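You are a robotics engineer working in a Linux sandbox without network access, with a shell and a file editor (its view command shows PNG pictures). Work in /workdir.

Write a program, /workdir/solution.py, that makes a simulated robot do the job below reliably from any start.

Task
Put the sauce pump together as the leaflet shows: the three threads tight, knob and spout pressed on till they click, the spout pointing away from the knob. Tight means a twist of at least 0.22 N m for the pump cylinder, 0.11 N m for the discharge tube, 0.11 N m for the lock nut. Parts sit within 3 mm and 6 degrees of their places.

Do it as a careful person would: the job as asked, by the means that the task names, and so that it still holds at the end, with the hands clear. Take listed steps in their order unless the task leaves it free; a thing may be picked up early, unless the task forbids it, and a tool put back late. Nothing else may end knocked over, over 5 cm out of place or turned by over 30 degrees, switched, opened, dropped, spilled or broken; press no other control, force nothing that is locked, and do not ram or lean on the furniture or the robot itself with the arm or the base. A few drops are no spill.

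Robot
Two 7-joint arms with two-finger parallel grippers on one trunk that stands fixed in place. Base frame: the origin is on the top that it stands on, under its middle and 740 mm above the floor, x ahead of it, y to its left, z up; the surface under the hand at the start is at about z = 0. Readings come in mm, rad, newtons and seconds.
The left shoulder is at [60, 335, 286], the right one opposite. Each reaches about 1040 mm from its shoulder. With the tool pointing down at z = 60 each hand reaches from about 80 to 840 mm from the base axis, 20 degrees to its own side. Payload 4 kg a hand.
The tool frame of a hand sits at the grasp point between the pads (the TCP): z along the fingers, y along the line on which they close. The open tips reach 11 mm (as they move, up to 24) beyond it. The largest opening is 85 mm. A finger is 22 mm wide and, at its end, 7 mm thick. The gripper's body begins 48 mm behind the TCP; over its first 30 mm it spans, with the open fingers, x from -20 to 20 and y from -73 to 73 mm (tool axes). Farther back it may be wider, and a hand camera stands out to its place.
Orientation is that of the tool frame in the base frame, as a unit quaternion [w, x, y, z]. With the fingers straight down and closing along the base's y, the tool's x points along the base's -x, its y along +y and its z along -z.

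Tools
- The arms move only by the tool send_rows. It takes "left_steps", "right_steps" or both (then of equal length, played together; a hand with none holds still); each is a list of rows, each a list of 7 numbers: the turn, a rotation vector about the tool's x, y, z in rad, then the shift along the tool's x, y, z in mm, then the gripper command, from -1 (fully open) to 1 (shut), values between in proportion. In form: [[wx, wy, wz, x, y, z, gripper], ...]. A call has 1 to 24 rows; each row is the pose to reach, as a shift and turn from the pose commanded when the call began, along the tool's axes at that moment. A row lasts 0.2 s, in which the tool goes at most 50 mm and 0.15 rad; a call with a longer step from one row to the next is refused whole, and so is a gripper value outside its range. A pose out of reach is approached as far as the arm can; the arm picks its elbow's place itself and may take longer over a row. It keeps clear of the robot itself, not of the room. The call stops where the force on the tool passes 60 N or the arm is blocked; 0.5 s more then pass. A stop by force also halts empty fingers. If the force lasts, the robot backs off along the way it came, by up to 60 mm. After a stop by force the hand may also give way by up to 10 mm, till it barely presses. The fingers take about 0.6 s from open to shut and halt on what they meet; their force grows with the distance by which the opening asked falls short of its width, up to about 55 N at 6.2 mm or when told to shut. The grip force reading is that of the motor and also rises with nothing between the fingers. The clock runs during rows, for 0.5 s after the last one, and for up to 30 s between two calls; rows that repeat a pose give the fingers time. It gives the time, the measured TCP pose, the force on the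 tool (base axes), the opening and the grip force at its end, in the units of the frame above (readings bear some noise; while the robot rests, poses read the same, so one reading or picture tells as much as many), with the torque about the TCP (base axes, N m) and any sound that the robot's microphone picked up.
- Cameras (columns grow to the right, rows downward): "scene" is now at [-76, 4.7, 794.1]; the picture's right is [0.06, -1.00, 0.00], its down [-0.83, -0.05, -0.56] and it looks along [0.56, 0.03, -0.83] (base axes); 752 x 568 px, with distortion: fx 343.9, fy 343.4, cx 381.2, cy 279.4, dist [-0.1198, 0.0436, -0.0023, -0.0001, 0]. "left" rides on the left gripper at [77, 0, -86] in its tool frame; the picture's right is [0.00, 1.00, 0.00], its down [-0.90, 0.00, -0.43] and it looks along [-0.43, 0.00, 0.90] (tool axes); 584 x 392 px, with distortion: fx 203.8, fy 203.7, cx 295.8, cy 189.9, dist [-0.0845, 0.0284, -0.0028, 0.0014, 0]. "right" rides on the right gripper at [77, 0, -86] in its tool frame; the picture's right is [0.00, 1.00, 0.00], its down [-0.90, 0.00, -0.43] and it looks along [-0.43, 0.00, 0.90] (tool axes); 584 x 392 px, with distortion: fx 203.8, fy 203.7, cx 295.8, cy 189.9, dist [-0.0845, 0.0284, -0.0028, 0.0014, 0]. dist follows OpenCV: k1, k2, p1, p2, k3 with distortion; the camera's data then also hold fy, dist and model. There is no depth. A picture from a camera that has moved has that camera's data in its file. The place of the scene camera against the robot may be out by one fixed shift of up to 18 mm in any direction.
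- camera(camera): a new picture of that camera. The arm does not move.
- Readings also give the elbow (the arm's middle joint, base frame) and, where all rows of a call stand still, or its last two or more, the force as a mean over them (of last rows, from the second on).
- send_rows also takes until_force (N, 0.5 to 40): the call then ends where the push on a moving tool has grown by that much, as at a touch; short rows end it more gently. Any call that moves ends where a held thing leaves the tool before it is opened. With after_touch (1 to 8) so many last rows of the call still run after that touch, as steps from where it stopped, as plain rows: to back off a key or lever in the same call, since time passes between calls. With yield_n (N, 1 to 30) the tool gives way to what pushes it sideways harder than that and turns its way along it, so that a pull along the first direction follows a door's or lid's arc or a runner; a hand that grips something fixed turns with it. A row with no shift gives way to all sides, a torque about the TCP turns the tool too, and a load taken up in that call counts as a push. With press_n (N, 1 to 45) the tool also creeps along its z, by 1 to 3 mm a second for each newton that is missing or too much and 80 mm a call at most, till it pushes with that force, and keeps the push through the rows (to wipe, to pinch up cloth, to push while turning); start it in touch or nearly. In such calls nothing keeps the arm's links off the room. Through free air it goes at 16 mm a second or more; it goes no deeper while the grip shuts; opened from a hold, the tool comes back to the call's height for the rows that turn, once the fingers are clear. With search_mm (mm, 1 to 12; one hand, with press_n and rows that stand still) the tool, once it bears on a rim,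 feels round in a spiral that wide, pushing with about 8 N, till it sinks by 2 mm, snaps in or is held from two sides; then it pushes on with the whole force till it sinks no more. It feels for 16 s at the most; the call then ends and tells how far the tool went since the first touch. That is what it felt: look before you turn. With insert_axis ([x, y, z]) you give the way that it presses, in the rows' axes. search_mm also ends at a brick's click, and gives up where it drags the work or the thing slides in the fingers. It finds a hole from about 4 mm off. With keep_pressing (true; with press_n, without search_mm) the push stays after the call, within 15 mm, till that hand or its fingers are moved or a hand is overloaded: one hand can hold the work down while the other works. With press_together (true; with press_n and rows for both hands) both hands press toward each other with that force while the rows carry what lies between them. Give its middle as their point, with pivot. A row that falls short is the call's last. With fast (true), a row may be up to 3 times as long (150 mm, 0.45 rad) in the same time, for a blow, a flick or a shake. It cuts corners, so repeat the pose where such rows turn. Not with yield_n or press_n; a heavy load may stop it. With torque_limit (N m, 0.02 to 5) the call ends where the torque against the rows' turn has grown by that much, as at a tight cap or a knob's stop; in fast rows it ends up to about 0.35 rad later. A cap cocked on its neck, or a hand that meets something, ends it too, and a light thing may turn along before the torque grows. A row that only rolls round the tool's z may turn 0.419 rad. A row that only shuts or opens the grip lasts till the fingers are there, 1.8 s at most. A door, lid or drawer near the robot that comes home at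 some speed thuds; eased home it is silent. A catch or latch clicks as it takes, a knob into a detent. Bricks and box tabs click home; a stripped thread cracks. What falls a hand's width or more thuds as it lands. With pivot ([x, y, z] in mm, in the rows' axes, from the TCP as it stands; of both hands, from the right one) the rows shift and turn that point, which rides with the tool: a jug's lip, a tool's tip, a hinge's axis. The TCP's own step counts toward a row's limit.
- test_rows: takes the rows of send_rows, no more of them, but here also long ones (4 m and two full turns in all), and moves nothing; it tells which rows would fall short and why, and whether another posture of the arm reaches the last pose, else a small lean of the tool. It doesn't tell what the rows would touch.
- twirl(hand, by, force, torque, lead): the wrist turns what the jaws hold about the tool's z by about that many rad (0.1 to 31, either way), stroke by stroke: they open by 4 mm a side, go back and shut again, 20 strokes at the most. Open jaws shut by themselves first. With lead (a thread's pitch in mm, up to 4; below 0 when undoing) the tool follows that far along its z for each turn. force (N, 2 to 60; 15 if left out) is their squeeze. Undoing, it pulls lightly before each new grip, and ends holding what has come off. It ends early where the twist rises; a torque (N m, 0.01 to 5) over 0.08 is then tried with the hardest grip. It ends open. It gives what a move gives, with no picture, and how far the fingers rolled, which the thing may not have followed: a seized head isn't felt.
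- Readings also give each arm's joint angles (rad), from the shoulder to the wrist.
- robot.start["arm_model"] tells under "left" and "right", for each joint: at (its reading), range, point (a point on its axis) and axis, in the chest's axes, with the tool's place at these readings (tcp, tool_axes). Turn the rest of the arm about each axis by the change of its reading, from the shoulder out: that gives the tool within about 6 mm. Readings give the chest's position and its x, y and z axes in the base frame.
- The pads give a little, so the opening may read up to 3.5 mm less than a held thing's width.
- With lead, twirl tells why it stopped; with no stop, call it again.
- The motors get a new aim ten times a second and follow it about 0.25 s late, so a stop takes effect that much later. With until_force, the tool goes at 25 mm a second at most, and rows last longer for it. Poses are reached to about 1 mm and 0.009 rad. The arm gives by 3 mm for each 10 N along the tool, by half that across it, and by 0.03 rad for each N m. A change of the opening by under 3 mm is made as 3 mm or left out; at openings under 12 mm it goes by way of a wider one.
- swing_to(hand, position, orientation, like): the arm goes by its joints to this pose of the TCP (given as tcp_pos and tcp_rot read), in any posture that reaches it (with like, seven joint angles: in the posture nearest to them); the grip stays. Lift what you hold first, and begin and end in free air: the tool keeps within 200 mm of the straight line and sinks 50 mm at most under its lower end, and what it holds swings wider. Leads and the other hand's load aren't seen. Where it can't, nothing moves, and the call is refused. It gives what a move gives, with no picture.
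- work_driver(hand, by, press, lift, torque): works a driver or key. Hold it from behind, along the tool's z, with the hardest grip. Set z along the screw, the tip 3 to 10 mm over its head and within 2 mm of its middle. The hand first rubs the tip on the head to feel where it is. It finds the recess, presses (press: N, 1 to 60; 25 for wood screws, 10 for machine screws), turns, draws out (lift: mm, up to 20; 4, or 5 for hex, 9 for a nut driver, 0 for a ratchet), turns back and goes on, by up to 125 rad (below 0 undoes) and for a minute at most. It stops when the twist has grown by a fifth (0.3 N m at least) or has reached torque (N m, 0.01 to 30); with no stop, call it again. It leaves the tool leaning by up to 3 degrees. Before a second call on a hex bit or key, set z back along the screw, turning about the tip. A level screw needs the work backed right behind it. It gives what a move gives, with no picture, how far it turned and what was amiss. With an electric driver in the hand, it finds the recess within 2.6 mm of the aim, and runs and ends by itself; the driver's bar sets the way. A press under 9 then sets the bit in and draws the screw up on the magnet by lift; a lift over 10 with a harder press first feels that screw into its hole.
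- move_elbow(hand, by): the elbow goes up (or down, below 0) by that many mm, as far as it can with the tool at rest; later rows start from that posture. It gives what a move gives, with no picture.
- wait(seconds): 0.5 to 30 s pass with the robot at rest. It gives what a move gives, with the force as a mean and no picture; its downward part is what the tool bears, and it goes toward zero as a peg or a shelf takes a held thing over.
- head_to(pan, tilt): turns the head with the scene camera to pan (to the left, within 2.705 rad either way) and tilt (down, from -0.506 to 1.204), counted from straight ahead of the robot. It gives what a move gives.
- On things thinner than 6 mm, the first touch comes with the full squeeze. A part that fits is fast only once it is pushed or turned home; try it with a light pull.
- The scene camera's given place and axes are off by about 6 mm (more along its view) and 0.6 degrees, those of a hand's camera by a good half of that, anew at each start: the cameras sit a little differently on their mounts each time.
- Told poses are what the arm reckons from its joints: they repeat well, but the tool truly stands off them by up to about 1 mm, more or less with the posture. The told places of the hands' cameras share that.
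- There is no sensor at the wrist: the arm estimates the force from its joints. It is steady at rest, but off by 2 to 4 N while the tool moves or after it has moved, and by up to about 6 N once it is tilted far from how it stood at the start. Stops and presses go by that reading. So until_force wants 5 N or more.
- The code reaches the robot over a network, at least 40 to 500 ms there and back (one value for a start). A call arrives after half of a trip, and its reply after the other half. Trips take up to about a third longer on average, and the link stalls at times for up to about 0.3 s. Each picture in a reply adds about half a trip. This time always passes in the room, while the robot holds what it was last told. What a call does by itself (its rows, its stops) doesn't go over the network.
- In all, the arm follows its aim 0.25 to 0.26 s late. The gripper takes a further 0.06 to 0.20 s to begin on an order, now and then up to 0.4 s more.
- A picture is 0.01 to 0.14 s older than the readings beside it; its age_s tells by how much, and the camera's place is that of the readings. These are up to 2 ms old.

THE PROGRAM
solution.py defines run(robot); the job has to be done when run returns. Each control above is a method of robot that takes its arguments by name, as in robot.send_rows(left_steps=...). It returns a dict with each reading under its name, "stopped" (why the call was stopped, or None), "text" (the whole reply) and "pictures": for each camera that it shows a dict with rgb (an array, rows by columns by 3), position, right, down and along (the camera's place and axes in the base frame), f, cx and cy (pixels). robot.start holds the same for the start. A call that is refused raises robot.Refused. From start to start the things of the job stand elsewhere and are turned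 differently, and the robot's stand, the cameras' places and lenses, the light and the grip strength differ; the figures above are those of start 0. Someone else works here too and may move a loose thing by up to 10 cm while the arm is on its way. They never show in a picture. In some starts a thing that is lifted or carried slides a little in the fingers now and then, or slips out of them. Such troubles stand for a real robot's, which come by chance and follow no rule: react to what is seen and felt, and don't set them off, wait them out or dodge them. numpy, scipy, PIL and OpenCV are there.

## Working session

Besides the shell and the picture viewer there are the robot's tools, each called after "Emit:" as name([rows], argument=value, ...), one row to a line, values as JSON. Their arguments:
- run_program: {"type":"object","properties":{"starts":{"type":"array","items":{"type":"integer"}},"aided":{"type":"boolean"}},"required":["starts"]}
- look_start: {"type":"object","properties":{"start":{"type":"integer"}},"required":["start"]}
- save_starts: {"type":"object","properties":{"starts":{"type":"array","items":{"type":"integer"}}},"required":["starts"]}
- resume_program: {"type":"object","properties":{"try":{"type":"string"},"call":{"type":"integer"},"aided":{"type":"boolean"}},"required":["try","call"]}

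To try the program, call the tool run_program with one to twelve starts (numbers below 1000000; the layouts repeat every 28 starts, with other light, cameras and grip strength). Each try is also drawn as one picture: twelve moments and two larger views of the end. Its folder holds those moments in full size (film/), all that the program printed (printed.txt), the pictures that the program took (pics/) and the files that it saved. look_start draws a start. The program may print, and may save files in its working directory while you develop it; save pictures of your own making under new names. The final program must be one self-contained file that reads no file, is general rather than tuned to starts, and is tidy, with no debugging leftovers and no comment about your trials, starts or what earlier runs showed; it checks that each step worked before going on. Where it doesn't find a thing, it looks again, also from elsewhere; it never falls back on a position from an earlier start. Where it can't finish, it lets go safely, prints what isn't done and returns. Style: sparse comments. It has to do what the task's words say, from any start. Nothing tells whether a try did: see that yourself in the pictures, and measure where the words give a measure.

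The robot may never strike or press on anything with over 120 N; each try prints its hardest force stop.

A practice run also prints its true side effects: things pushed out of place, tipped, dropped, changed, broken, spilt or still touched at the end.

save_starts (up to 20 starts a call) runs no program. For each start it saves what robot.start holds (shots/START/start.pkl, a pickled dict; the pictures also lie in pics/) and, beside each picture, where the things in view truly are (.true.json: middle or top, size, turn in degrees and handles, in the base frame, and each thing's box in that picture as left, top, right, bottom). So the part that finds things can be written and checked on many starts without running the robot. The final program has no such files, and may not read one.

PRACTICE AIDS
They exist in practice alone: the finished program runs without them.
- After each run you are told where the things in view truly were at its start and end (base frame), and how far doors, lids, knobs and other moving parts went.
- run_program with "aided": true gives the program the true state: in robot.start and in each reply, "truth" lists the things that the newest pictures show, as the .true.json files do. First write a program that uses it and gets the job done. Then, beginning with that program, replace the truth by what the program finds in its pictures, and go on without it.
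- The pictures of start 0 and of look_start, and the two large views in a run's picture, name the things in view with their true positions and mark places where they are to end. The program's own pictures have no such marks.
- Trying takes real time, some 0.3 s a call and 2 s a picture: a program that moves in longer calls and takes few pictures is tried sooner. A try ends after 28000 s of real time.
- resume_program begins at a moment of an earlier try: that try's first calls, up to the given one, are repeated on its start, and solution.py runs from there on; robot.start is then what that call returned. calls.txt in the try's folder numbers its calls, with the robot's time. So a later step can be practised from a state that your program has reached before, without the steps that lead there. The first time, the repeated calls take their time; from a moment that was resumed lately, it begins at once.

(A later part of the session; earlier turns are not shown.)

```bash
cd /workdir && cat src/i_bench.py && cat src/g_parts.py
```

```text
TABLE = Solid(pose((500, 0, -50)), (2000, 2000, 50))
POSTS = [Solid(pose((60, y, 150)), (60, 190)) for y in (-335, 335)] + [Solid(pose((-60, 0, 400)), (70, 50, 450))]
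TOOL_DOWN = axes_from(-UP, -EX)
PARKING = {"left": pose((230, 630, 350), TOOL_DOWN), "right": pose((420, -520, 380), TOOL_DOWN)}
SURVEY = {"right": [(-330, 60, 305, 0.0), (-340, -80, 305, -0.8), (-200, -100, 305, -1.6), (-130, 70, 305, -0.8)],
          "left": [(60, 40, 400, 3.1), (230, 70, 305, 3.1), (230, -120, 305, 2.3), (30, -150, 305, 1.6),
                   (40, 70, 305, 1.6), (-130, 0, 305, 2.3)]}
BOARD_TURNS = (np.eye(4), pose((*2 * BOARD_MIDDLE, 0), rot(UP * np.pi)))
ALIKE = 0.55


class Bench:
    """The robot, and what it knows of the things before it."""

    def __init__(self, robot):
        self.robot, self.state, self.heard = robot, robot.start, []
        self.arms = {name: Arm(self, name) for name in HANDS}
        self.parts = {part.name: part for part in kit()}
        self.body, self.plate = self.parts["body"], self.parts["bridge plate"]
        self.body.seat = np.eye(4)
        self.board, self.last, self.fixtures, self.mistaken, self.failures = None, None, [], [], {}
        self.handled, self.moved, self.released = set(), set(), set()
        self.doubted, self.unsure, self.locked = [], [], False

    def surfaces(self):
        return [TABLE, BOARD.solids[0].moved(self.board)]

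    def things(self, *without):
        return self.fixtures + [solid for part in self.parts.values() if part.T is not None and part not in without
                                for solid in part.solids()]

    def solids(self, *without):
        return self.surfaces() + self.things(*without)

    def loose(self):
        held = [arm.part for arm in self.arms.values()]
        return [part for part in self.parts.values() if part.seat is None and part not in held]

    def make_way(self, arm, solids=None):
        """Parks the other arm."""
        for other in self.arms.values():
            if other is not arm and gap(other.T, PARKING[other.name])[0] > 30:
                other.travel(PARKING[other.name], solids or self.solids())

    def unknown_room(self):
        """Where things may be, as long as they haven't been seen."""
        return [TABLE, *POSTS, Solid(self.board @ pose((0, -40, 90)), (420, 200, 85)),
                Solid(self.board @ pose((0, 330, 135)), (380, 115, 135))]

    def view_from_above(self, arm, place, roll, solids):
        """A picture from a place over the board, or from as near to it as the arm gets."""
        eye, down = apply(self.board, place), rot(UP * roll) @ -self.board[:3, 1]
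        inward = unit((arm.kin.points[1] - eye) * (1, 1, 0))
        poses = np.array([arm.camera_pose(eye + back * inward, eye + back * inward - UP + 0.2 * d, d)
                          for back in range(0, 181, 30) for d in (rot(UP * turn) @ down for turn in (0, 0.8, -0.8))])
        costs = arm.effort(poses, solids) + 0.2 * np.arange(len(poses))
        costs[clearance(carried(arm.body(), poses), solids) < 8] = np.inf
        for k in [k for k in np.argsort(costs) if np.isfinite(costs[k])][:3]:
            try:
                arm.travel(poses[k], solids)
                return [arm.picture()]
            except Trouble:
                continue
        return []

    def survey(self, solids, aside=0.0):
        views = []
        for name, places in SURVEY.items():
            arm = self.arms[name]
            self.make_way(arm, solids)
            arm.grip(FULLY_OPEN)
            for u, v, z, roll in places:
                views += self.view_from_above(arm, (u + aside, v + aside, z), roll, solids)
        return views

    def overview(self):
        """A picture of the scene camera that shows the board, and the board's rough pose in it."""
        for tilt in (None, 1.15, 0.8):
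            if tilt:
                self.robot.head_to(pan=0.0, tilt=tilt)
            view = View(self.robot.camera(camera="scene")["pictures"]["scene"])
            if (board := find_board([view])) is not None:
                return view, board
        raise Trouble("the board is not to be seen")

    def survey_board(self, scenery):
        """Measures the board's pose with the hands' cameras, and how these sit on the hands. Gives their views."""
        views = []
        for aside in (0.0, -30.0, -60.0):
            views += self.survey(self.unknown_room(), aside)
            guesses = [T @ turn for T in (find_board(views), self.board) if T is not None for turn in BOARD_TURNS]
            fits = [fit(scenery, T, views, freedom((12, 12, 0), (0, 0, 0.02))) for T in guesses]
            board, support = max(fits, key=lambda f: f[1])
            if support > 0.16:
                board, support = adjust(scenery, board, views, 8.0)
            if support > 0.3:
                self.board = board
                return views
        raise Trouble("the board does not look as it should")

    def get_bearings(self):
        """Finds the board, the leaflet and the parts."""
        for arm in self.arms.values():
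            arm.move(shifted(arm.T, UP * max(1.0, 360 - arm.T[2, 3])))
        for arm in self.arms.values():
            arm.travel(PARKING[arm.name], [Solid(pose((500, 0, 0)), (2000, 2000, 280))])
        overview, rough = self.overview()
        self.board = rough
        homed = [part for part in self.parts.values() if part.home is not None]
        scenery = sum((part.shape.moved(part.home) for part in homed), BOARD + BODY)
        views = self.survey_board(scenery)
        overview.error = min((self.board @ inverse(rough @ turn) for turn in BOARD_TURNS), key=lambda T: norm(rotvec(T[:3, :3])))
        leaflet, support = find_leaflet(overview, self.board, views)
        stand = LEAFLET.solids + [Solid(pose((0, 40, 80)), (170, 55, 80))]
        self.body.T = self.board
        self.fixtures = POSTS + [
            Solid(self.board @ pose((u, v, top / 2)), (radius, top / 2)) for u, v, radius, top in PEGS] + (
            [s.moved(leaflet, 0.5) for s in stand] if support > 0.2 else self.unknown_room()[-1:])
        self.search(views, (-540, -290), (480, 250))
        for arm in reversed(self.arms.values()):
            self.make_way(arm)
            views += self.study(arm, self.over_body(arm), self.board[:3, 3] + 30 * UP)
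        self.board, _ = adjust(scenery, self.board, views, 3.0, self.things(self.body, *homed)[len(self.fixtures):])
        self.body.T = self.board

    def over_body(self, arm):
        poses = np.array([self.board @ pose(UP * z, rot(UP * turn) @ TOOL_DOWN)
                          for z in (100, 150, 220) for turn in np.arange(0, 6.2, np.pi / 4)])
        costs = arm.effort(poses, self.solids()) + poses[:, 2, 3] / 50
        costs[clearance(carried(arm.body(), poses), self.solids()) < 15] = np.inf
        return poses[np.argmin(costs)]

    def search(self, views, low, high, counts=(4, 20)):
        """Looks for all missing parts within a rectangle on the board's axes. Gives the finds that stayed doubtful."""
        if not views:
            return []
        for part in self.loose():
            if part.T is None and part.home is not None:
                T, likeness = settle_on(part, self.board @ part.home, views, POSTS, 1.0, self.board)
                part.T = T if likeness > ALIKE else None
        maps, doubts = Search(views, self.board, self.things(), low, high), []
        for count in counts:
            missing, known = [part for part in self.loose() if part.T is None], self.things()
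            guesses = [(part, T) for part in missing for T in maps.proposals(part, count)]
            guesses += [(part, T) for part in missing if part.name in self.handled and part.size < 28
                        for spots in self.ledges() for T in perches(part, spots, views, known)]
            doubts = self.accept(guesses, views, known)
        return doubts

    def accept(self, guesses, views, known):
        """Gives each part the best of its guessed poses that the views bear out. Gives the doubtful places."""
        finds, doubts = [(*settle_on(part, T, views, known, 3.5, self.board), part) for part, T in guesses], []
        for *found, part in sorted(finds, key=lambda f: -f[1]):
            centre = apply(found[0], part.middle)
            if part.T is not None or found[1] < 0.24 or any(p is part and norm(c - centre) < 8 for p, c in self.mistaken):
                continue
            if sum(p is part for p, _ in doubts) > 5:
                continue
            if found[1] < 0.6 and part.size < 25 and not self.occupied(part, found[0]):
                found = try_rests(part, found, views, known, self.board)
            T, likeness = polish(part, found, views, known, 8, self.board) if found[1] < 0.9 else found
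            if not self.occupied(part, T):
                if likeness > ALIKE:
                    part.T = T
                elif not any(p is part and norm(c - centre) < 40 for p, c in doubts):
                    doubts.append((part, centre))
        return doubts

    def ledges(self):
        """Spots where a dropped part may lie: on the plate, and on the body as long as the plate doesn't cover it."""
        tops = [(self.plate, self.plate.height)] + [(self.body, BODY_TOP)] * (self.plate.seat is None)
        return [apply(part.T, [(u, v, top) for u in range(-57, 58, 3) for v in range(-27, 28, 3)])
                for part, top in tops if part.T is not None]

    def occupied(self, part, T):
        """Whether no loose part can be there: inside another one, or on the axis of one of the pump's ports."""
        u, v, _ = apply(inverse(self.body.T) @ T, part.middle)
        if min(np.hypot(u - port, v) for port in (BIG_PORT, SMALL_PORT)) < 9:
            return True
        points = apply(T, thinned(skin([Solid(s.T, 0.5 * s.half) for s in part.shape.solids]), 60))
        inside = [solid.distance(points) < 1 for solid in self.things(part)]
        return np.any(inside, axis=0).mean() > 0.15

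    def search_around(self, views, point, reach=150):
        middle = apply(inverse(self.board), point)[:2]
        self.search(views, middle - reach, middle + reach, (5,))

    def views_around(self, point, height):
        arm = min(self.arms.values(), key=lambda a: norm(a.kin.points[1] - point))
        self.make_way(arm)
        arm.grip(FULLY_OPEN)
        u, v, _ = apply(inverse(self.board), point)
        return [view for du, dv in ((-70, 0), (70, 0), (0, -70))
                for view in self.view_from_above(arm, (u + du, min(v, 90) + dv, height), SURVEY[arm.name][1][3], self.solids())]

    def look_around(self, point, height):
        self.search_around(self.views_around(point, height), point, 0.8 * height)

    def locate(self, part, near=None):
        """Makes sure that the part's place is known, looking again, closer and from elsewhere if need be."""
        if part.T is None and near is not None:
            self.look_around(near, 310)
        for aside in (0.0, -50.0):
            if part.T is None:
                views = self.survey(self.solids(), aside)
                self.recheck(views)
                doubts = self.search(views, (-620, -330), (560, 330))
                self.mistaken = []
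                for centre in [c for p, c in doubts if p is part][:2]:
                    if part.T is None:
                        self.look_around(centre, 210 + 0.6 * max(p.height for p in self.loose() if p.T is None))
        if part.T is None:
            raise Missing(f"the {part.name} is not to be found")

    def recheck(self, views, *without):
        """Forgets the places of loose parts that are plainly no longer there. Gives those places."""
        gone = []
        for part in self.loose():
            if part.T is not None and part not in without:
                others, points = self.things(part), apply(part.T, part.core)
                clear = [v for v in views if norm(v.eye - part.centre) < 380 and v.sees(points, others, 25).mean() > 0.8]
                if clear and settle_on(part, part.T, clear, others, 2.0, self.board)[1] < 0.4:
                    gone.append(part.centre)
                    part.T = None
        return gone

    def study(self, arm, T, point, onward=(), aside=0 * EX):
        """Two pictures of a point: one with the tool turned about it, never from straight above, and one from near T."""
        solids, views = self.solids(), []
        overhead = not arm.part and unit((T @ arm.mount)[:3, 3] - point)[2] > 0.96
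        slanted = motion(np.r_[0, 0, 0, np.cross(T[:3, 2], -UP) * overhead], point) @ T
        for start, turns, beyond in ((slanted, (1.57, -1.57, 1.1, -1.1, 0.6, -0.6), ()), (T, (0.0,), onward)):
            choices = [(turn, lift, share) for turn in turns for lift in (0, 25, 60, 110) for share in (1, 0)]
            poses = np.array([motion(np.r_[0, 0, lift, 0, 0, turn], point) @ start @ pose(aside * share)
                              for turn, lift, share in choices])
            costs = arm.effort(poses, solids) + [1.2 * abs(abs(turn) - 1.57) + lift / 50 - share for turn, lift, share in choices]
            room = clearance(carried(arm.body(), poses), solids)
            costs += np.where(room > min(8.0, room.max() - 1), 0, np.inf)
            eyes = (poses @ arm.mount)[:, :3, 3]
            costs += [3 * any(s.hides(point[None], eye, 0)[0] and s.distance(point) > 1 for s in solids) for eye in eyes]
            best = [k for k in np.argsort(costs) if np.isfinite(costs[k])]
            for k, insist in [(k, False) for k in best[:3]] + [(k, True) for k in best[:len(turns) == 1]]:
                try:
                    arm.travel(poses[k], solids, beyond, insist)
                except Trouble:
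                    continue
                views.append(arm.picture())
                break
        return views
BOARD_TOP, BODY_TOP = 12.0, 26.0
BOARD_MIDDLE, BOARD_HALF = np.array([0.0, -45.0]), np.array([290.0, 140.0])
BIG_PORT, SMALL_PORT = -24.0, 38.0
SPINS = np.arange(16) * np.pi / 8
PEGS = [(250, -50, 3, 21), (125, -50, 5.2, 21), (210, 30, 5.2, 27), (150, 35, 9.2, 23), (-200, -120, 3, 21),
        (-195, -50, 4.6, 25), (0, -105, 6.5, 15), (-60, -105, 7.5, 15), (-240, 35, 20, 22), (-130, -105, 16, 25),
        (60, -105, 4, 25), (-258.3, -120, 4, 25), (-258.3, -55, 4, 25), (165, -135, 18, 20), (245, -135, 18, 20)]


def ring(bore, radius, height):
    return lathe((bore, 0), (radius, 0), (radius, height), (bore, height))


BOARD = block((*BOARD_MIDDLE, BOARD_TOP / 2), (*BOARD_HALF, BOARD_TOP / 2), 12)
BODY = (block((0, 0, 18.8), (56.1, 27.1, 6.8))
        + lathe((15.3, BODY_TOP), (15.3, 38), (9.5, 38)).moved(pose((BIG_PORT, 0, 0)))
        + lathe((10.3, BODY_TOP), (10.3, 38), (8, 38)).moved(pose((SMALL_PORT, 0, 0))))
LEAFLET = (block((0, 0, 148.5), (210, 1.5, 148.5), 15).moved(pose((0, -95, 1), rot(-0.47 * EX)))
           + block((0, 0, 1), (210, 96, 1), 15))


def grasp(centre, width, depth, pitch=0.0, side=1, azimuth=0.0):
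    """The tool in a part's frame: leaning by pitch from the part's top, the tips `depth` past the centre."""
    z = -np.cos(pitch) * UP - np.sin(pitch) * heading(azimuth)
    y = side * heading(azimuth + np.pi / 2)
    return pose(centre + z * (depth - finger_reach(width)), np.column_stack([np.cross(y, z), y, z]))


class Part:
    """A part of the pump. Its frame stands on the middle of its lower end, as it is mounted.

    grips: height, radius and tip depths of each place that the fingers can take; the first one serves to mount it.
    tilts: the angles of its axis at which it can rest. leans: those of the hand when it is mounted.
    usual: how well it matches a picture of itself. marked: which of its solids bear the colour.
    """

    pace = 0.5

    def __init__(self, name, shape, colour, grips, tilts=(0,), leans=(0,), home=None, squeeze=7.0, layer="tones",
                 usual=0.6, marked=slice(None)):
        self.name, self.shape, self.colour, self.grips = name, shape, colour, grips
        self.tilts, self.leans, self.home = np.radians(tilts), np.radians(leans), home and pose(home)
        self.squeeze, self.layer, self.usual, self.marked = squeeze, layer, usual, marked
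        self.round, self.spins, self.T, self.seat = bool(grips), SPINS, None, None
        self.plain, self.sided = self.round and len(shape.solids) == 1 and not home, False
        self.skin = skin(shape.solids)
        self.middle = (self.skin.min(axis=0) + self.skin.max(axis=0)) / 2
        self.size = np.linalg.norm(self.skin - self.middle, axis=1).max()
        self.height = self.skin[:, 2].max()

    @cached_property
    def core(self):
        """Points just under its coloured surface."""
        sizes = [(s.T, s.half + s.margin) for s in self.shape.solids[self.marked]]
        return thinned(skin([Solid(T, np.maximum(half - 3, 0.45 * half)) for T, half in sizes]), 24)

    @property
    def centre(self):
        return apply(self.T, self.middle)

    def solids(self, T=None):
        return [s.moved(self.T if T is None else T) for s in self.shape.solids]

    def grasps(self, mounting):
        """Each way to hold it: the tool's pose in its frame, the width held and a cost."""
        pitches = self.leans if mounting else np.radians(np.arange(0, 181, 15))
        asides = (0,) if self.size > 25 else (0, 6, -6) if mounting else (0, 6, -6, 8.5, -8.5)
        return [(grasp(z * UP, 2 * radius, depth, pitch, side) @ pose(aside * EX), 2 * radius,
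                 0.5 * k + 0.4 * j + 2.5 * (depth < 1.5) + 2.0 * pitch * mounting + 0.25 * abs(aside))
                for k, (z, radius, depths) in enumerate(self.grips[:1] if mounting else self.grips)
                for j, depth in enumerate(depths) for pitch in pitches for side in (1, -1)
                for aside in (asides if pitch or not mounting or len(self.tilts) == 1 else (0,))]

    def rests(self):
        return [rot(EY * tilt) for tilt in self.tilts]

    def layings(self):
        """Ways to put it down, the best first: rests and headings. A squat part rights itself from a lean."""
        if not self.round:
            return [(self.rests()[:2], SPINS[::2])]
        lean = 0.6 * np.arctan2(self.skin[self.skin[:, 2] < 1, 0].max(), self.middle[2])
        lying = [rest for rest in self.rests() if abs(rest[2, 2]) < 0.4]
        return ([(self.rests()[:1], [0.0])] + [([rot(EY * min(lean, 0.7))], SPINS[::2])] * int(lean > 0.45)
                + [([rest], SPINS[::2]) for rest in lying[:1]])

    def end_over_end(self, T):
        return T @ pose(UP * self.height, rot(EX * np.pi))

    def same_poses(self, T):
        """The pose, and the opposite one if nothing is known to tell the ends apart."""
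        return [T, self.end_over_end(T)] if self.plain and not self.sided and abs(T[2, 2]) < 0.9 else [T]


class Ball(Part):
    def __init__(self, name, radius, colour):
        super().__init__(name, ball(radius), colour, [(radius, radius, (4.0, 2.0))], leans=(0, 20, 40), squeeze=3.0)
        self.shape.solids = [Solid(pose(UP * radius), (0, 0), radius)]
        self.middle, self.size, self.height, self.plain = UP * radius, radius, 2 * radius, False
        self.skin = self.middle + radius * np.vstack([np.eye(3), -np.eye(3)])


class Seal(Part):
    """A soft ring. To be mounted it is pinched across, very lightly and best by its flats; the squeezes are tried in turn.
    Where it leans on something, it is taken by its wall and laid flat."""

    pace, WALL = 0.25, 8.7

    def __init__(self):
        super().__init__("seal", ring(16.8, 22.5, 5), "red", [(2.5, 22.5, (9, 1.3))], (0, 40), home=(-130, -105, 20), squeeze=3.0)
        self.home, self.spins = self.home @ roll(np.radians(15)), np.radians(np.arange(0, 360, 30))
        self.on_peg, self.off_peg = deque((1.6, 1.9, 1.3, 2.2, 1.0)), deque(np.arange(0.1, 2.3, 0.35))

    def grasps(self, mounting):
        last_resort = 6.0 if not mounting else 0.0 if abs(self.T[2, 2]) > 0.98 else np.inf
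        pinches = [(grip, width, cost + last_resort) for grip, width, cost in super().grasps(True)]
        walls = [(grasp(np.array([0, 17.5 * side, 2.5]), self.WALL, depth, pitch), self.WALL, abs(pitch) + 0.3 * (4 - depth))
                 for side in (1, -1) for depth in (4, 1.3) for pitch in (0, 0.25, -0.25, 0.5, -0.5)]
        return pinches if mounting else walls + pinches


class Plate(Part):
    ASKEW = (0.0, 0.13, -0.13, 0.26, -0.26, 0.4, -0.4)

    def __init__(self):
        shape = block((0, 0, 2.5), (60, 28, 2.5))
        for u, radius in ((BIG_PORT, 10.3), (SMALL_PORT, 7.1)):
            shape += hole((u, 0, 5), radius)
        super().__init__("bridge plate", shape, "black", [], home=(205, -135, 21), squeeze=12.0)

    def grasps(self, mounting):
        """To be mounted it is held square. Where it leans on something, it can be taken askew and laid flat."""
        if mounting:
            return [(grasp(np.array([u, 0, 2.5]), 56, depth, pitch, side), 56.0,
                     0.1 * abs(u - 20) + 0.2 * (7 - depth) + 2 * abs(pitch))
                    for u in (20, 30) for depth in (7, 1.3) for pitch in (0, 0.3, -0.3) for side in (1, -1)]
        widths = 56 * np.cos(self.ASKEW) + 5 * np.sin(np.abs(self.ASKEW))
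        return [(pose((u, 0, 2.5), rot(-askew * EX)) @ grasp(np.zeros(3), width, depth + 28 * np.sin(abs(askew)), pitch, side),
                 width, 0.02 * abs(u) + 1.3 - depth + 6 * abs(askew) + 2 * abs(pitch))
                for askew, width in zip(self.ASKEW, widths) for u in (0, 20, -20, 40, -40) for depth in (1.3, 0.4)
                for pitch in (0, 0.2, -0.2) for side in (1, -1)]

    def layings(self):
        return [([rot(askew * EX) for askew in self.ASKEW], SPINS[::4])]


class Spout(Part):
    def __init__(self):
        shape = lathe((6.4, 0), (10.8, 0), (10.8, 15.3), (10.8, 20.2), (6.3, 24.3)) + pipe(
            [(0, 0, 24.3), (0, 0, 34.5), (2.3, 0, 39.8), (7.5, 0, 42), (45, 0, 42.6), (51.6, 0, 39.7), (62, 0, 24.8)], 5.9)
        super().__init__("spout", shape, "red", [])

    def grasps(self, mounting):
        ways = [(grasp(10 * UP, 21.6, depth, pitch, side, azimuth) @ pose(aside * EX), 21.6,
                 1.5 * abs(pitch - 0.8) + 0.1 * (9 - depth) + 0.15 * abs(aside))
                for depth in (9, 6, 4) for pitch in np.radians((30, 40, 50, 60, 70, 80, 90))
                for azimuth in (np.pi / 2, -np.pi / 2) for side in (1, -1) for aside in (0, 5, -5)]
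        if mounting:
            return ways
        return ways + [(pose((x, 0, 42.3), rot(EY * np.pi / 2)) @ grasp(np.zeros(3), 11.8, depth, pitch, side, azimuth + lean),
                        11.8, 0.5 + 0.03 * abs(x - 26) + 0.2 * (6 - depth) + abs(lean))
                       for x in (26, 18, 36) for depth in (6, 3, 1) for pitch in np.radians((65, 78, 90, 102, 115))
                       for side in (1, -1) for azimuth in (np.pi / 2, -np.pi / 2) for lean in (0, 0.25, -0.25)]

    def rests(self):
        return [rot(EX * np.radians(tilt)) for tilt in (102, -102, 80, -80)]


def thinned(items, count):
    return items[np.random.default_rng(0).permutation(len(items))[:count]]


def skin(solids):
    """Points spread over the outside of the solids."""
    points = []
    for s in solids:
        spans = [np.linspace(-h, h, 2 + int(h / 6)) for h in s.half]
        if len(spans) == 2:
            angles = np.linspace(0, 2 * np.pi, 4 * (2 + int(s.half[0] / 10)), endpoint=False)
            local = [s.half[0] * heading(a) + z * UP for a in angles for z in spans[1]]
        else:
            local = lattice(*spans, 0)[:, :3]
        points.append(apply(s.T, local))
    return np.vstack(points)


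def kit():
    """The parts in the leaflet's order."""
    cylinder = lathe((16.5, 0), (19.6, 0), (19.6, 2.4), (20.7, 2.4), (20.7, 15.4), (20.3, 15.4), (20.3, 84.6), (16.5, 84.6))
    tube = lathe((11.3, 0), (14.6, 0), (14.6, 17.5), (7.5, 24), (7.5, 74.5), (11.7, 74.5), (11.7, 90.5), (5.7, 90.5),
                 (5.7, 135), (3.7, 135))
    plunger = lathe((0, 0), (16.1, 0), (16.1, 14.5), (3.9, 14.5), (3.9, 167.3), (3.0, 168.5), (0, 168.5))
    bush = lathe((4.2, 0), (9.2, 0), (9.2, 5.2), (14, 5.2), (14, 15), (4.2, 15))
    knob = lathe((4.5, 0), (10.5, 0), (10.5, 12), (18.9, 15.2), (18.9, 24.3), (13.1, 31.2), (0, 31.2))
    collars = [Part(f"{which} collar", ring(4.4, 11.3, 10), "blue", [(5, 11.3, (4, 2))], (0, 90), (0, 15, 30),
                    home=(-258.3, v, 17), squeeze=4.0) for which, v in (("first", -55), ("second", -120))]
    return [
        Part("body", BODY, "steel", [], usual=0.5, marked=slice(1)),
        Ball("white ball", 8.0, "white"),
        Ball("blue ball", 6.5, "blue"),
        Seal(),
        Part("cylinder", cylinder, "steel", [(68, 20.3, (10, 14)), (50, 20.3, (12, 8))], (0, 90, 180), squeeze=12.0),
        Part("discharge tube", tube, "steel", [(82.5, 11.7, (7.5, 5)), (60, 7.5, (8, 5)), (112, 5.7, (7, 4))], (0, 92.3, 84),
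             squeeze=12.0, usual=0.42),
        Part("plunger", plunger, "white", [(150, 3.9, (10,)), (60, 3.9, (7, 4)), (90, 3.9, (6, 3)), (30, 3.9, (7, 4)),
                                           (7.2, 16.1, (6, 3))], (0, 94.5), usual=0.4, marked=slice(1)),
        Plate(),
        Part("lock nut", ring(6.9, 13.6, 12), "brass", [(6, 13.6, (3.5, 2))], (0, 45, 90), squeeze=12.0),
        Part("guide bush", bush, "white", [(10.1, 14, (4, 2, 1))], (0, 45, 90, 135, 180), (25, 32), squeeze=4.0),
        *collars,
        Part("spring", ring(7, 9, 50), "wire", [(36, 9, (7, 4)), (25, 9, (7, 4)), (14, 9, (7, 4))], (0, 90), squeeze=3.0,
             layer="grain", usual=0.38),
        Part("washer", ring(4.6, 11.9, 5), "red", [(2.5, 11.9, (5, 1.3))], leans=(0, 15, 30), home=(60, -105, 21), squeeze=4.0),
        Part("knob", knob, "black", [(20, 18.9, (6, 4, 9)), (6, 10.5, (4,))], (0, 55, 70, 90, 180), usual=0.65),
        Spout()]
```

View /workdir/runs/068_start232/film.png

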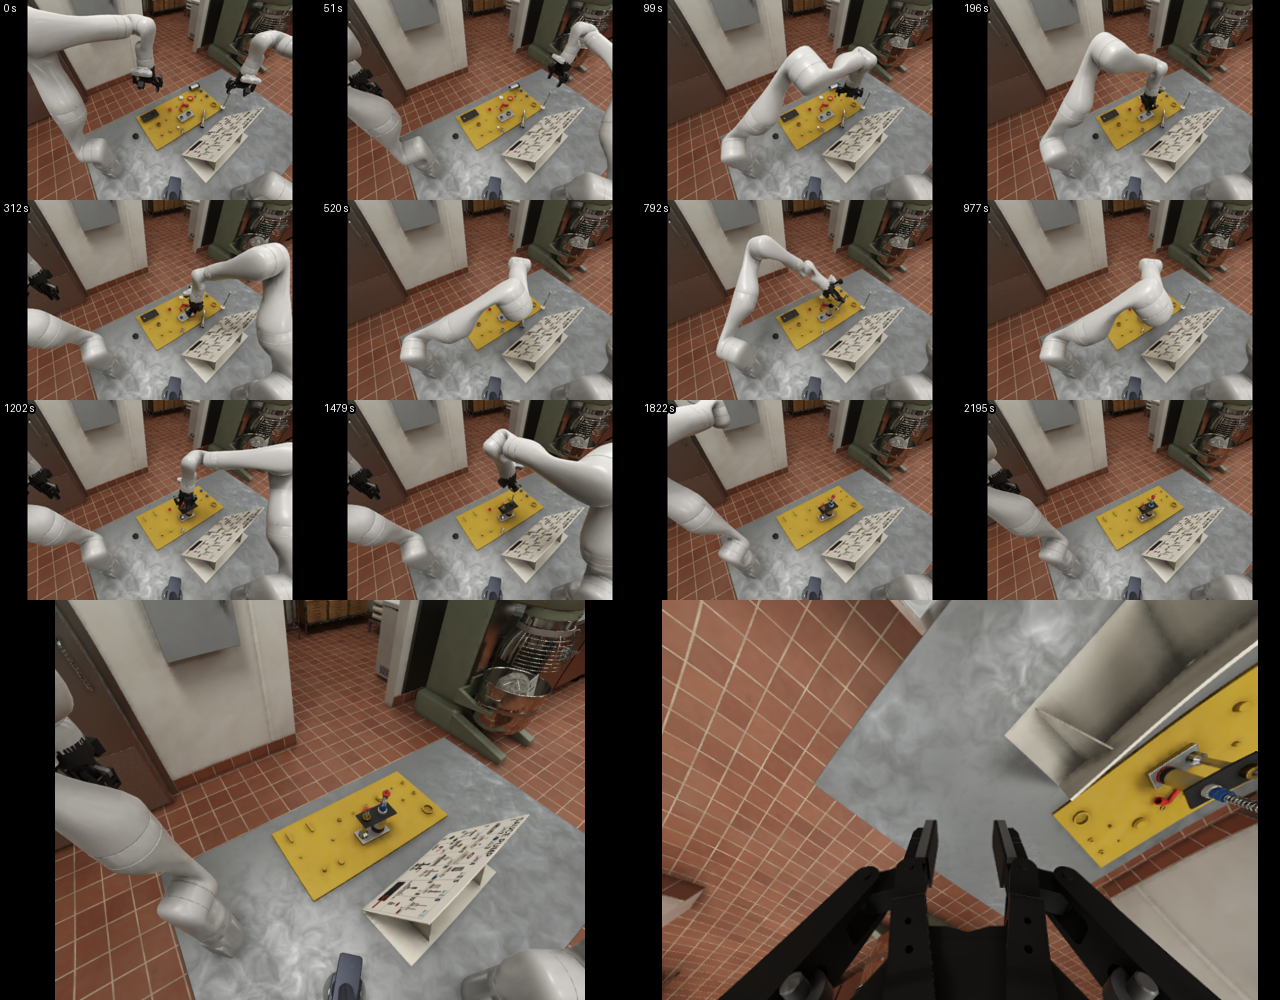

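```bash
cd /workdir && wc runs/068_start232/calls.txt && tail -75 runs/068_start232/calls.txt | cut -c1-200; ls runs/068_start232/pics | tail -30 | tr '\n' ' '; cat off.py; cat exp/dev.py; cat exp/x1.py
```

```text
 1176  4704 25577 runs/068_start232/calls.txt
1102 1719.3 s camera
1103 1724.5 s send_rows
1104 1729.3 s send_rows
1105 1729.5 s camera
1106 1732.8 s send_rows
1107 1733.1 s camera
1108 1734.8 s send_rows
1109 1737.2 s send_rows
1110 1738.1 s send_rows
1111 1739.6 s send_rows
1112 1741.1 s send_rows
1113 1747.2 s send_rows
1114 1752.7 s send_rows
1115 1753.6 s send_rows
1116 1753.8 s camera
1117 1759.4 s send_rows
1118 1759.6 s camera
1119 1761.3 s send_rows
1120 1763.0 s send_rows
1121 1763.9 s send_rows
1122 1764.9 s send_rows
1123 1765.8 s send_rows
1124 1766.7 s send_rows
1125 1768.8 s send_rows
1126 1770.1 s send_rows
1127 1771.2 s send_rows
1128 1772.7 s send_rows
1129 1776.0 s send_rows
1130 1776.2 s camera
1131 1779.5 s send_rows
1132 1779.7 s camera
1133 1814.0 s send_rows
1134 1815.3 s send_rows
1135 1822.3 s send_rows
1136 1827.8 s send_rows
1137 1833.1 s send_rows
1138 1833.3 s camera
1139 1835.3 s move_elbow
1140 1838.5 s send_rows
1141 1838.7 s camera
1142 1841.3 s send_rows
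1143 1843.8 s send_rows
1144 1844.7 s send_rows
1145 1845.6 s send_rows
1146 1846.9 s send_rows
1147 1848.4 s send_rows
1148 1852.6 s move_elbow
1149 1864.5 s send_rows
1150 1882.5 s send_rows
1151 1899.0 s send_rows
1152 1900.8 s send_rows
1153 1910.5 s send_rows
1154 1916.0 s send_rows
1155 1920.7 s send_rows
1156 1926.3 s send_rows
1157 1927.4 s send_rows
1158 1945.4 s send_rows
1159 1952.8 s send_rows
1160 1958.3 s send_rows
1161 1970.3 s send_rows
1162 1987.7 s send_rows
1163 2005.8 s send_rows
1164 2023.9 s send_rows
1165 2044.4 s send_rows
1166 2062.3 s send_rows
1167 2087.2 s send_rows
1168 2106.2 s send_rows
1169 2125.4 s send_rows
1170 2142.7 s send_rows
1171 2160.7 s send_rows
1172 2177.2 s send_rows
1173 2187.8 s send_rows
1174 2189.3 s send_rows
1175 2194.0 s send_rows
1176 2194.9 s send_rows
969_right.json 969_right.png 971_right.json 971_right.png 973_right.json 973_right.png 975_right.json 975_right.png 977_right.json 977_right.png 979_right.json 979_right.png 982_right.json 982_right.png 984_right.json 984_right.png 986_right.json 986_right.png 988_right.json 988_right.png 990_right.json 990_right.png 992_right.json 992_right.png 994_right.json 994_right.png 996_right.json 996_right.png 998_right.json 998_right.png """offline access to checkpoints and saved views"""
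import lib,sys,pickle,glob
from dv import *
sys.modules['solmod']=lib
np.set_printoptions(suppress=True,precision=2,linewidth=200)
def ck(run,c,cls=None):
    d,_,_=pickle.load(open(glob.glob(f'runs/*{run}/ck_{c}.pkl')[-1],'rb')); cls=cls or getattr(lib,'Assembler',Handler)
    s=cls.__new__(cls); s.handled=set(); s.doubted=[]; s.unsure=[]; s.__dict__.update(d); s.moved=set(s.moved)
    for a in s.arms.values(): a.rig=s
    s.plate=s.parts['bridge plate']
    for p in kit(): s.parts[p.name].__dict__.update({k:v for k,v in p.__dict__.items() if k not in('T','seat')})
    return s
def vw(s,run,c):
    d=pickle.load(open(glob.glob(f'runs/*{run}/vw/{c}.pkl')[-1],'rb')); v=View.__new__(View); v.__dict__.update(d); v.rgb=cv2.imdecode(d['png'],1); v.arm=s.arms[d['hand']]; v.hand=[b.moved(inverse(v.tool)) for b in v.blinds[:12]]; return v
import pickle,time,os,glob,json,traceback,functools,sys
np.set_printoptions(suppress=True,precision=2,linewidth=200)
LOG=open('log.txt','a',buffering=1)
CALLS=[0]; CAP=[2000]; THUMBS=[]; BENCH=[None]
_p=print
def log(*a): _p(f"[{BENCH[0].state['clock']:.0f}s c{CALLS[0]}]",*a,file=LOG)
class Spy:
    def __init__(s,r): s.r=r; s.start=r.start; s.Refused=r.Refused
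    def __getattr__(s,n):
        f=getattr(s.r,n)
        def g(**k):
            CALLS[0]+=1
            if CALLS[0]==CAP[0]: raise RuntimeError('dev cap')
            try: r=f(**k)
            except s.Refused as e: log('REFUSED',n,e); raise
            if n!='camera':
                extra=[l for l in r['text'].splitlines() if not re.match(r'(clock|left_|right_|chest|head|left joints|right joints)',l) and l.strip()]
                extra=[l for l in extra if 'as was asked' not in l and 'amount asked' not in l and not l.startswith('stops so far')]
                if extra or n not in('send_rows','move_elbow'): log('  >',n,{a:b for a,b in k.items() if 'steps' not in a and a not in('position','orientation','like')},' | '.join(extra).replace('the commanded pose','').replace(' is now the measured one','')[:300].split('now lies')[0])
            return r
        return g
def thumb(view,items,c,text,half=45,solids=()):
    x,y=np.clip(np.int32(view.project(np.array(c,float))),0,[583,391]); x0,y0=x-half,y-half; sc=240/(2*half)
    im=cv2.copyMakeBorder(view.rgb[...,::-1],300,300,300,300,0)[y0+300:y0+300+2*half,x0+300:x0+300+2*half]
    im=cv2.resize(im,(240,240),interpolation=cv2.INTER_CUBIC)
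    for k,(shape,T) in enumerate(items):
        p,_,_=shape.edges(apply(inverse(T),view.eye)); p=apply(T,p)
        for uv in view.project(p[view.sees(p,solids)]) if len(p) else ():
            cv2.circle(im,tuple(np.int32(((uv-(x0,y0)+.5)*sc-.5)*8)),7,((0,255,0),(255,0,255),(255,255,0))[k%3],-1,cv2.LINE_AA,3)
    text=f'{len(THUMBS)} {text}'
    cv2.putText(im,text,(2,13),0,.45,(0,0,0),3); cv2.putText(im,text,(2,13),0,.45,(255,255,255),1)
    os.makedirs('th',exist_ok=True); cv2.imwrite(f'th/{len(THUMBS):03d}.jpg',im); THUMBS.append(text); return len(THUMBS)-1
def half_for(view,part,T): return int(np.clip(1.15*part.size*204/norm(view.eye-apply(T,part.middle))+12,35,150))
def inB(T,p=(0,0,0)): return apply(inverse(BENCH[0].board)@T,p).round(1)
def tilt(T): return round(float(np.degrees(np.arccos(np.clip(T[2,2],-1,1)))),1)
def after(cls,name):
    def deco(h):
        f=getattr(cls,name)
        @functools.wraps(f)
        def g(s,*a,**k):
            t=time.process_time()
            try: r=f(s,*a,**k)
            except (Trouble,Dropped) as e: log('  !',name,e); raise
            h(s,r,time.process_time()-t,*a,**k); return r
        setattr(cls,name,g)
    return deco
@after(Bench,'search')
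def _(s,r,t,views,*a): log(f'search {t:.1f}s',len(views),'views; missing',[p.name for p in s.loose() if p.T is None])
@after(Bench,'get_bearings')
def _(s,r,t):
    log(f'bearings {t:.1f}s',s.board[:3,3],[(a.correction[:3,3]) for a in s.arms.values()])
    log('  ',' | '.join(f'{p.name} {inB(p.T,p.middle).round().astype(int)} t{tilt(p.T):.0f}' for p in s.parts.values() if p.T is not None))
@after(Bench,'recheck')
def _(s,r,t,*a):
    if r: log('GONE',[apply(inverse(s.board),c).round() for c in r],[p.name for p in s.loose() if p.T is None])
@after(Handler,'next_move')
def _(s,r,t,part,seat):
    (arm,way,T,end),final=r; G=T@way[0]; E=end@way[0]
    log(f'plan {part.name} {t:.1f}s',arm.name,'final' if final else f'to {inB(end)} t{tilt(end)}','w',way[1],'pitch',round(180-tilt(way[0])),'tool tilt',round(180-tilt(G)),'->',round(180-tilt(E)),'from',inB(T,part.middle),'t',tilt(T))
@after(Handler,'examine')
def _(s,r,t,part,views):
    k=[thumb(v,[(part.shape,part.T)],part.centre,part.name,half_for(v,part,part.T)) for v in views]
    log(f'examine {part.name} {t:.1f}s',r,inB(part.T,part.middle),'t',tilt(part.T),'like %.2f'%settle_on(part,part.T,views,s.things(part),1.,s.board)[1],'th',k)
@after(Handler,'take')
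def _(s,r,t,arm,part,way):
    if r: log('taken',part.name,'width %.1f/%.1f now %.1f'%(arm.gripped,way[1],arm.width),'grip',s.state[arm.name+'_gripper_force'])
_mh=Handler.measure_held
def mh(s,arm,views,*a):
    h=arm.held; r=_mh(s,arm,views,*a); p=arm.part; v=views[-1].in_hand()
    k=thumb(v,[(p.shape,arm.held)],apply(arm.held,p.middle),'held '+p.name,half_for(v,p,arm.held))
    log('held',p.name,'%.2f'%r,'d',apply(arm.held,p.middle)-apply(h,p.middle),np.degrees(rotvec(arm.held[:3,:3]@h[:3,:3].T)).round(1),'end',arm.held[:3,3],'th',k); return r
Handler.measure_held=mh
import types
_m=sys.modules['solmod']=types.ModuleType('solmod')
for _c in (Arm,Part,Ball,Seal,Plate,Spout,Solid,Shape,Kinematics,View): _c.__module__='solmod'; setattr(_m,_c.__name__,_c)
def save(s,tag):
    d={k:v for k,v in s.__dict__.items() if k!='robot'}; r=s.robot; d['state']={k:v for k,v in s.state.items() if k!='pictures'}
    for a in s.arms.values(): a.robot=a.rig=None
    pickle.dump((d,CALLS[0],s.state['clock']),open(f'ck_{CALLS[0]}.pkl','wb'))
    for a in s.arms.values(): a.robot,a.rig=r,s
    log('=== checkpoint',tag)
VIEWS=[]
_pic=Arm.picture
def pic(arm):
    v=_pic(arm); os.makedirs('vw',exist_ok=True); d={k:x for k,x in v.__dict__.items() if k not in('arm','rgb')}; d['png']=cv2.imencode('.png',v.rgb)[1]; d['hand']=arm.name
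    pickle.dump(d,open(f'vw/{CALLS[0]}.pkl','wb')); return v
Arm.picture=pic
def begin(robot,cls):
    r=Spy(robot)
    if 'arm_model' in robot.start and robot.start['clock']==0:
        s=BENCH[0]=cls(r); return s,True
    st=os.getcwd().split('start')[-1]; C=[]
    for f in sorted(glob.glob(f'/workdir/runs/*_start{st}/ck_*.pkl'))[::-1][:60]:
        try: d,c,clock=pickle.load(open(f,'rb'))
        except Exception: continue
        C.append((abs(clock-robot.start['clock'])+sum(norm(np.subtract(d['state'][h+'_tcp_pos'],robot.start[h+'_tcp_pos'])) for h in HANDS),f))
    d,c,clock=pickle.load(open(min(C)[1],'rb')); print('checkpoint',min(C))
    s=BENCH[0]=cls.__new__(cls); s.released=set(); s.handled=set(); s.doubted=[]; s.unsure=[]; s.locked=False; s.__dict__.update(d); s.moved=set(s.moved); s.robot=r; s.state=robot.start; CALLS[0]=c
    for a in s.arms.values(): a.robot,a.rig=r,s; a.touched=False; a.kin.low[3]=0.2
    if isinstance(getattr(s,'last',None),str): s.last=s.arms[s.last]
    s.plate=s.parts['bridge plate']
    for p in kit():
        q=s.parts[p.name]; q.__class__=p.__class__; q.__dict__.update({k:v for k,v in p.__dict__.items() if k not in('T','seat') and not (k=='sided' and k in q.__dict__)})
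    return s,False
def truth(s,cam,*names):
    T=s.robot.camera(camera=cam).get('truth') or []
    return [(t['name'][-8:],apply(inverse(s.board),t['centre']).round(1).tolist(),t['yaw'],t['tilt'],t['foot_top_z']) for t in T if t['name'] in names]
TW=[]; YAWS=[False]
_send=Arm.send
def send(arm,goals,**o):
    r=_send(arm,goals,**o)
    if 'torque_limit' in o: log('   stroke',len(goals),'z %.1f'%arm.T[2,3],'F',arm.force.round(),'M %.2f'%arm.reading('torque')[2],'w',arm.width,'g',arm.reading('gripper_force'),'STOP' if r else '')
    return r
Arm.send=send
TN={'white ball':'large valve ball','blue ball':'small valve ball','seal':'cylinder seal','cylinder':'pump cylinder','first collar':'gauging collar','second collar':'gauging collar','spring':'return spring','washer':'spring washer','knob':'pump knob','spout':'pump spout'}
AIDED=[False]
def tr(s,arm,*parts): return truth(s,arm.name,*[TN.get(n,n) for n in parts]) if AIDED[0] else ''
def st(s,arm,tag='',*more):
    log(tag,'tcp',inB(arm.T),'yaw %.1f t%.1f'%(np.degrees(np.arctan2(arm.T[1,0],arm.T[0,0])),180-tilt(arm.T)),'F',arm.force,'w',arm.width,*more)
@after(Assembler,'sight_pump')
def _(s,r,t,V):
    shape=s.pump(); top=apply(s.body.T,(0,0,max(q.seat[2,3]+q.height for q in s.mounted())*.7)); s.V=V
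    log(f'pump {t:.1f}s sup {s.support:.2f} moved {r:.1f}',inB(s.body.T)[:2],np.degrees(rotvec((inverse(s.board)@s.body.T)[:3,:3]))[2].round(1),[thumb(v,[(shape,s.body.T)],top,'pump',90) for v in V])
@after(Assembler,'sight_mouth')
def _(s,r,t,V,u,mouth):
    v=V[-1]; near=s.pump().around(np.array([u,0,mouth]),30.); log('mouth off (tool)',v.tool[:3,:3].T@r,[thumb(v,[(near,shifted(s.body.T,r))],apply(s.body.T,(u,0,mouth)),'mouth',40)])
@after(Assembler,'probe')
def _(s,r,t,arm,entry,depth):
    x=''
    if AIDED[0]:
        L=s.robot.camera(camera=arm.name).get('truth') or []; T={t['name']:t for t in L}; p=arm.part; n=TN.get(p.name,p.name)
        me=min([t for t in L if t['name']==n],key=lambda t:norm(np.array(t['centre'])-arm.T[:3,3]),default=None); end=apply(inverse(s.body.T),(arm.T@arm.held)[:3,3])
        tg='discharge tube' if p.name in('lock nut','spout') else 'plunger' if end[2]>112 and p.name!='plunger' else 'pump cylinder' if p.name=='plunger' else 'pump body'
        if me and tg in T:
            c=np.array(T[tg]['centre'],float)
            if tg=='pump body': c+=heading(np.radians(T[tg]['yaw']))*(BIG_PORT if end[0]<0 else SMALL_PORT)
            if p.name=='bridge plate': c+=s.body.T[:3,0]*24
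            if p.name=='spout': c+=s.body.T[:3,0]*28.3
            lev=axes_from(UP,np.cross(entry[:3,1],UP)); e=lev.T@(np.array(me['centre'])-c); x=f"ERR {e[0]:.1f} {e[1]:.1f} tilt {me['tilt']} z {me['foot_top_z']} tgtilt {T[tg]['tilt']}"
    log(f'   probe {arm.part.name} sunk {r:.1f}/{depth:.1f} end',apply(inverse(s.body.T),(arm.T@arm.held)[:3,3]).round(1),'F',arm.force.round(),x)
@after(Assembler,'holds_fast')
def _(s,r,t,arm): log('   fast',r)
@after(Assembler,'push')
def _(s,r,t,arm,lowest,limit): log('   push',*PU,'lowest %.1f'%lowest,'w',arm.width,'CLICK' if s.clicked() else 'no click',tr(s,arm,'knob','spout','pump body')); PU.clear()
PU=[]
_mv=Arm.move
def mv(arm,*g,**o):
    r=_mv(arm,*g,**o)
    if o.get('shift')==1.0: PU.append('%.1f:%.0f'%(arm.T[2,3],arm.force[2]))
    return r
Arm.move=mv
@after(Assembler,'insert')
def _(s,r,t,arm,*a): pass
@after(Assembler,'tighten')
def _(s,r,t,arm,th,n,enough): log('   tighten',r,'need %.2f'%enough,*TW,tr(s,arm,arm.part.name,'pump body','bridge plate')); TW.clear()
_ins=Assembler.inspect
def ins(s,part):
    ok,D=_ins(s,part); T=part.T@D; like=s.likeness
    log(f'inspect {part.name} like {like:.2f} d',D[:3,3].round(1),'rot',np.degrees(rotvec(D[:3,:3])).round(1),[thumb(v,[(part.shape,T)],apply(T,part.middle),'is '+part.name,half_for(v,part,T)) for v in s.V],ok); return ok,D
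Assembler.inspect=ins
@after(Assembler,'carry_out')
def _(s,r,t,name,*a):
    log(tr(s,s.last,name,'pump body',*(['bridge plate','plunger'] if name in('lock nut','guide bush','spout') else []))); s.V=None; save(s,name)
_print=print
def print(*a,**k):
    _print(*a,**k)
    if not k and BENCH[0]: log('PRINT',*a)
@after(Assembler,'swivel')
def _(s,r,t,part,turn): log('swivel',part.name,'%.1f'%np.degrees(turn),tr(s,s.last,'bridge plate','pump body','lock nut','discharge tube','spout'))
@after(Assembler,'true_plate')
def _(s,r,t,*a): log('true_plate hole',apply(s.parts['bridge plate'].seat,BIG_PORT*EX).round(1),tr(s,s.last,'bridge plate','pump body','lock nut','discharge tube','pump cylinder'))
LASTT=[None]
_cam=Spy.__getattr__
def _ga(s,n):
    g=_cam(s,n)
    if n!='camera': return g
    def h(**k):
        r=g(**k); LASTT[0]=r.get('truth'); return r
    return h
Spy.__getattr__=_ga
def yaws(*names):
    T={t['name']:t['yaw'] for t in LASTT[0] or []}
    return '/'.join('%g'%T[n] if n in T else '?' for n in names)
@after(Assembler,'follow')
def _(s,r,t,arm,T,spread):
    x='M%.0f w%.1f g%.0f (%.1f)'%(100*arm.reading('torque')[2],arm.width,arm.reading('gripper_force'),np.degrees(yaw(inverse(s.board)@r)))
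    n=s.plate.seat is not None
    if AIDED[0]: x+=' z%.1f '%arm.T[2,3]+yaws('pump body',*['discharge tube','bridge plate']*n,TN.get(arm.part.name,arm.part.name))
    TW.append(x+';')
def run(robot):
    s,fresh=begin(robot,Assembler); P=s.parts; AIDED[0]='truth' in s.robot.camera(camera='left')
    try:
        if fresh: s.get_bearings(); save(s,'bearings')
        for name,*step in s.steps():
            if P[name].seat is None: s.carry_out(name,*step)
        print('DONE',s.unsure)
    except Exception: log(traceback.format_exc()); print(traceback.format_exc()[-200:])
    if s.fixtures: s.stand_clear()
```

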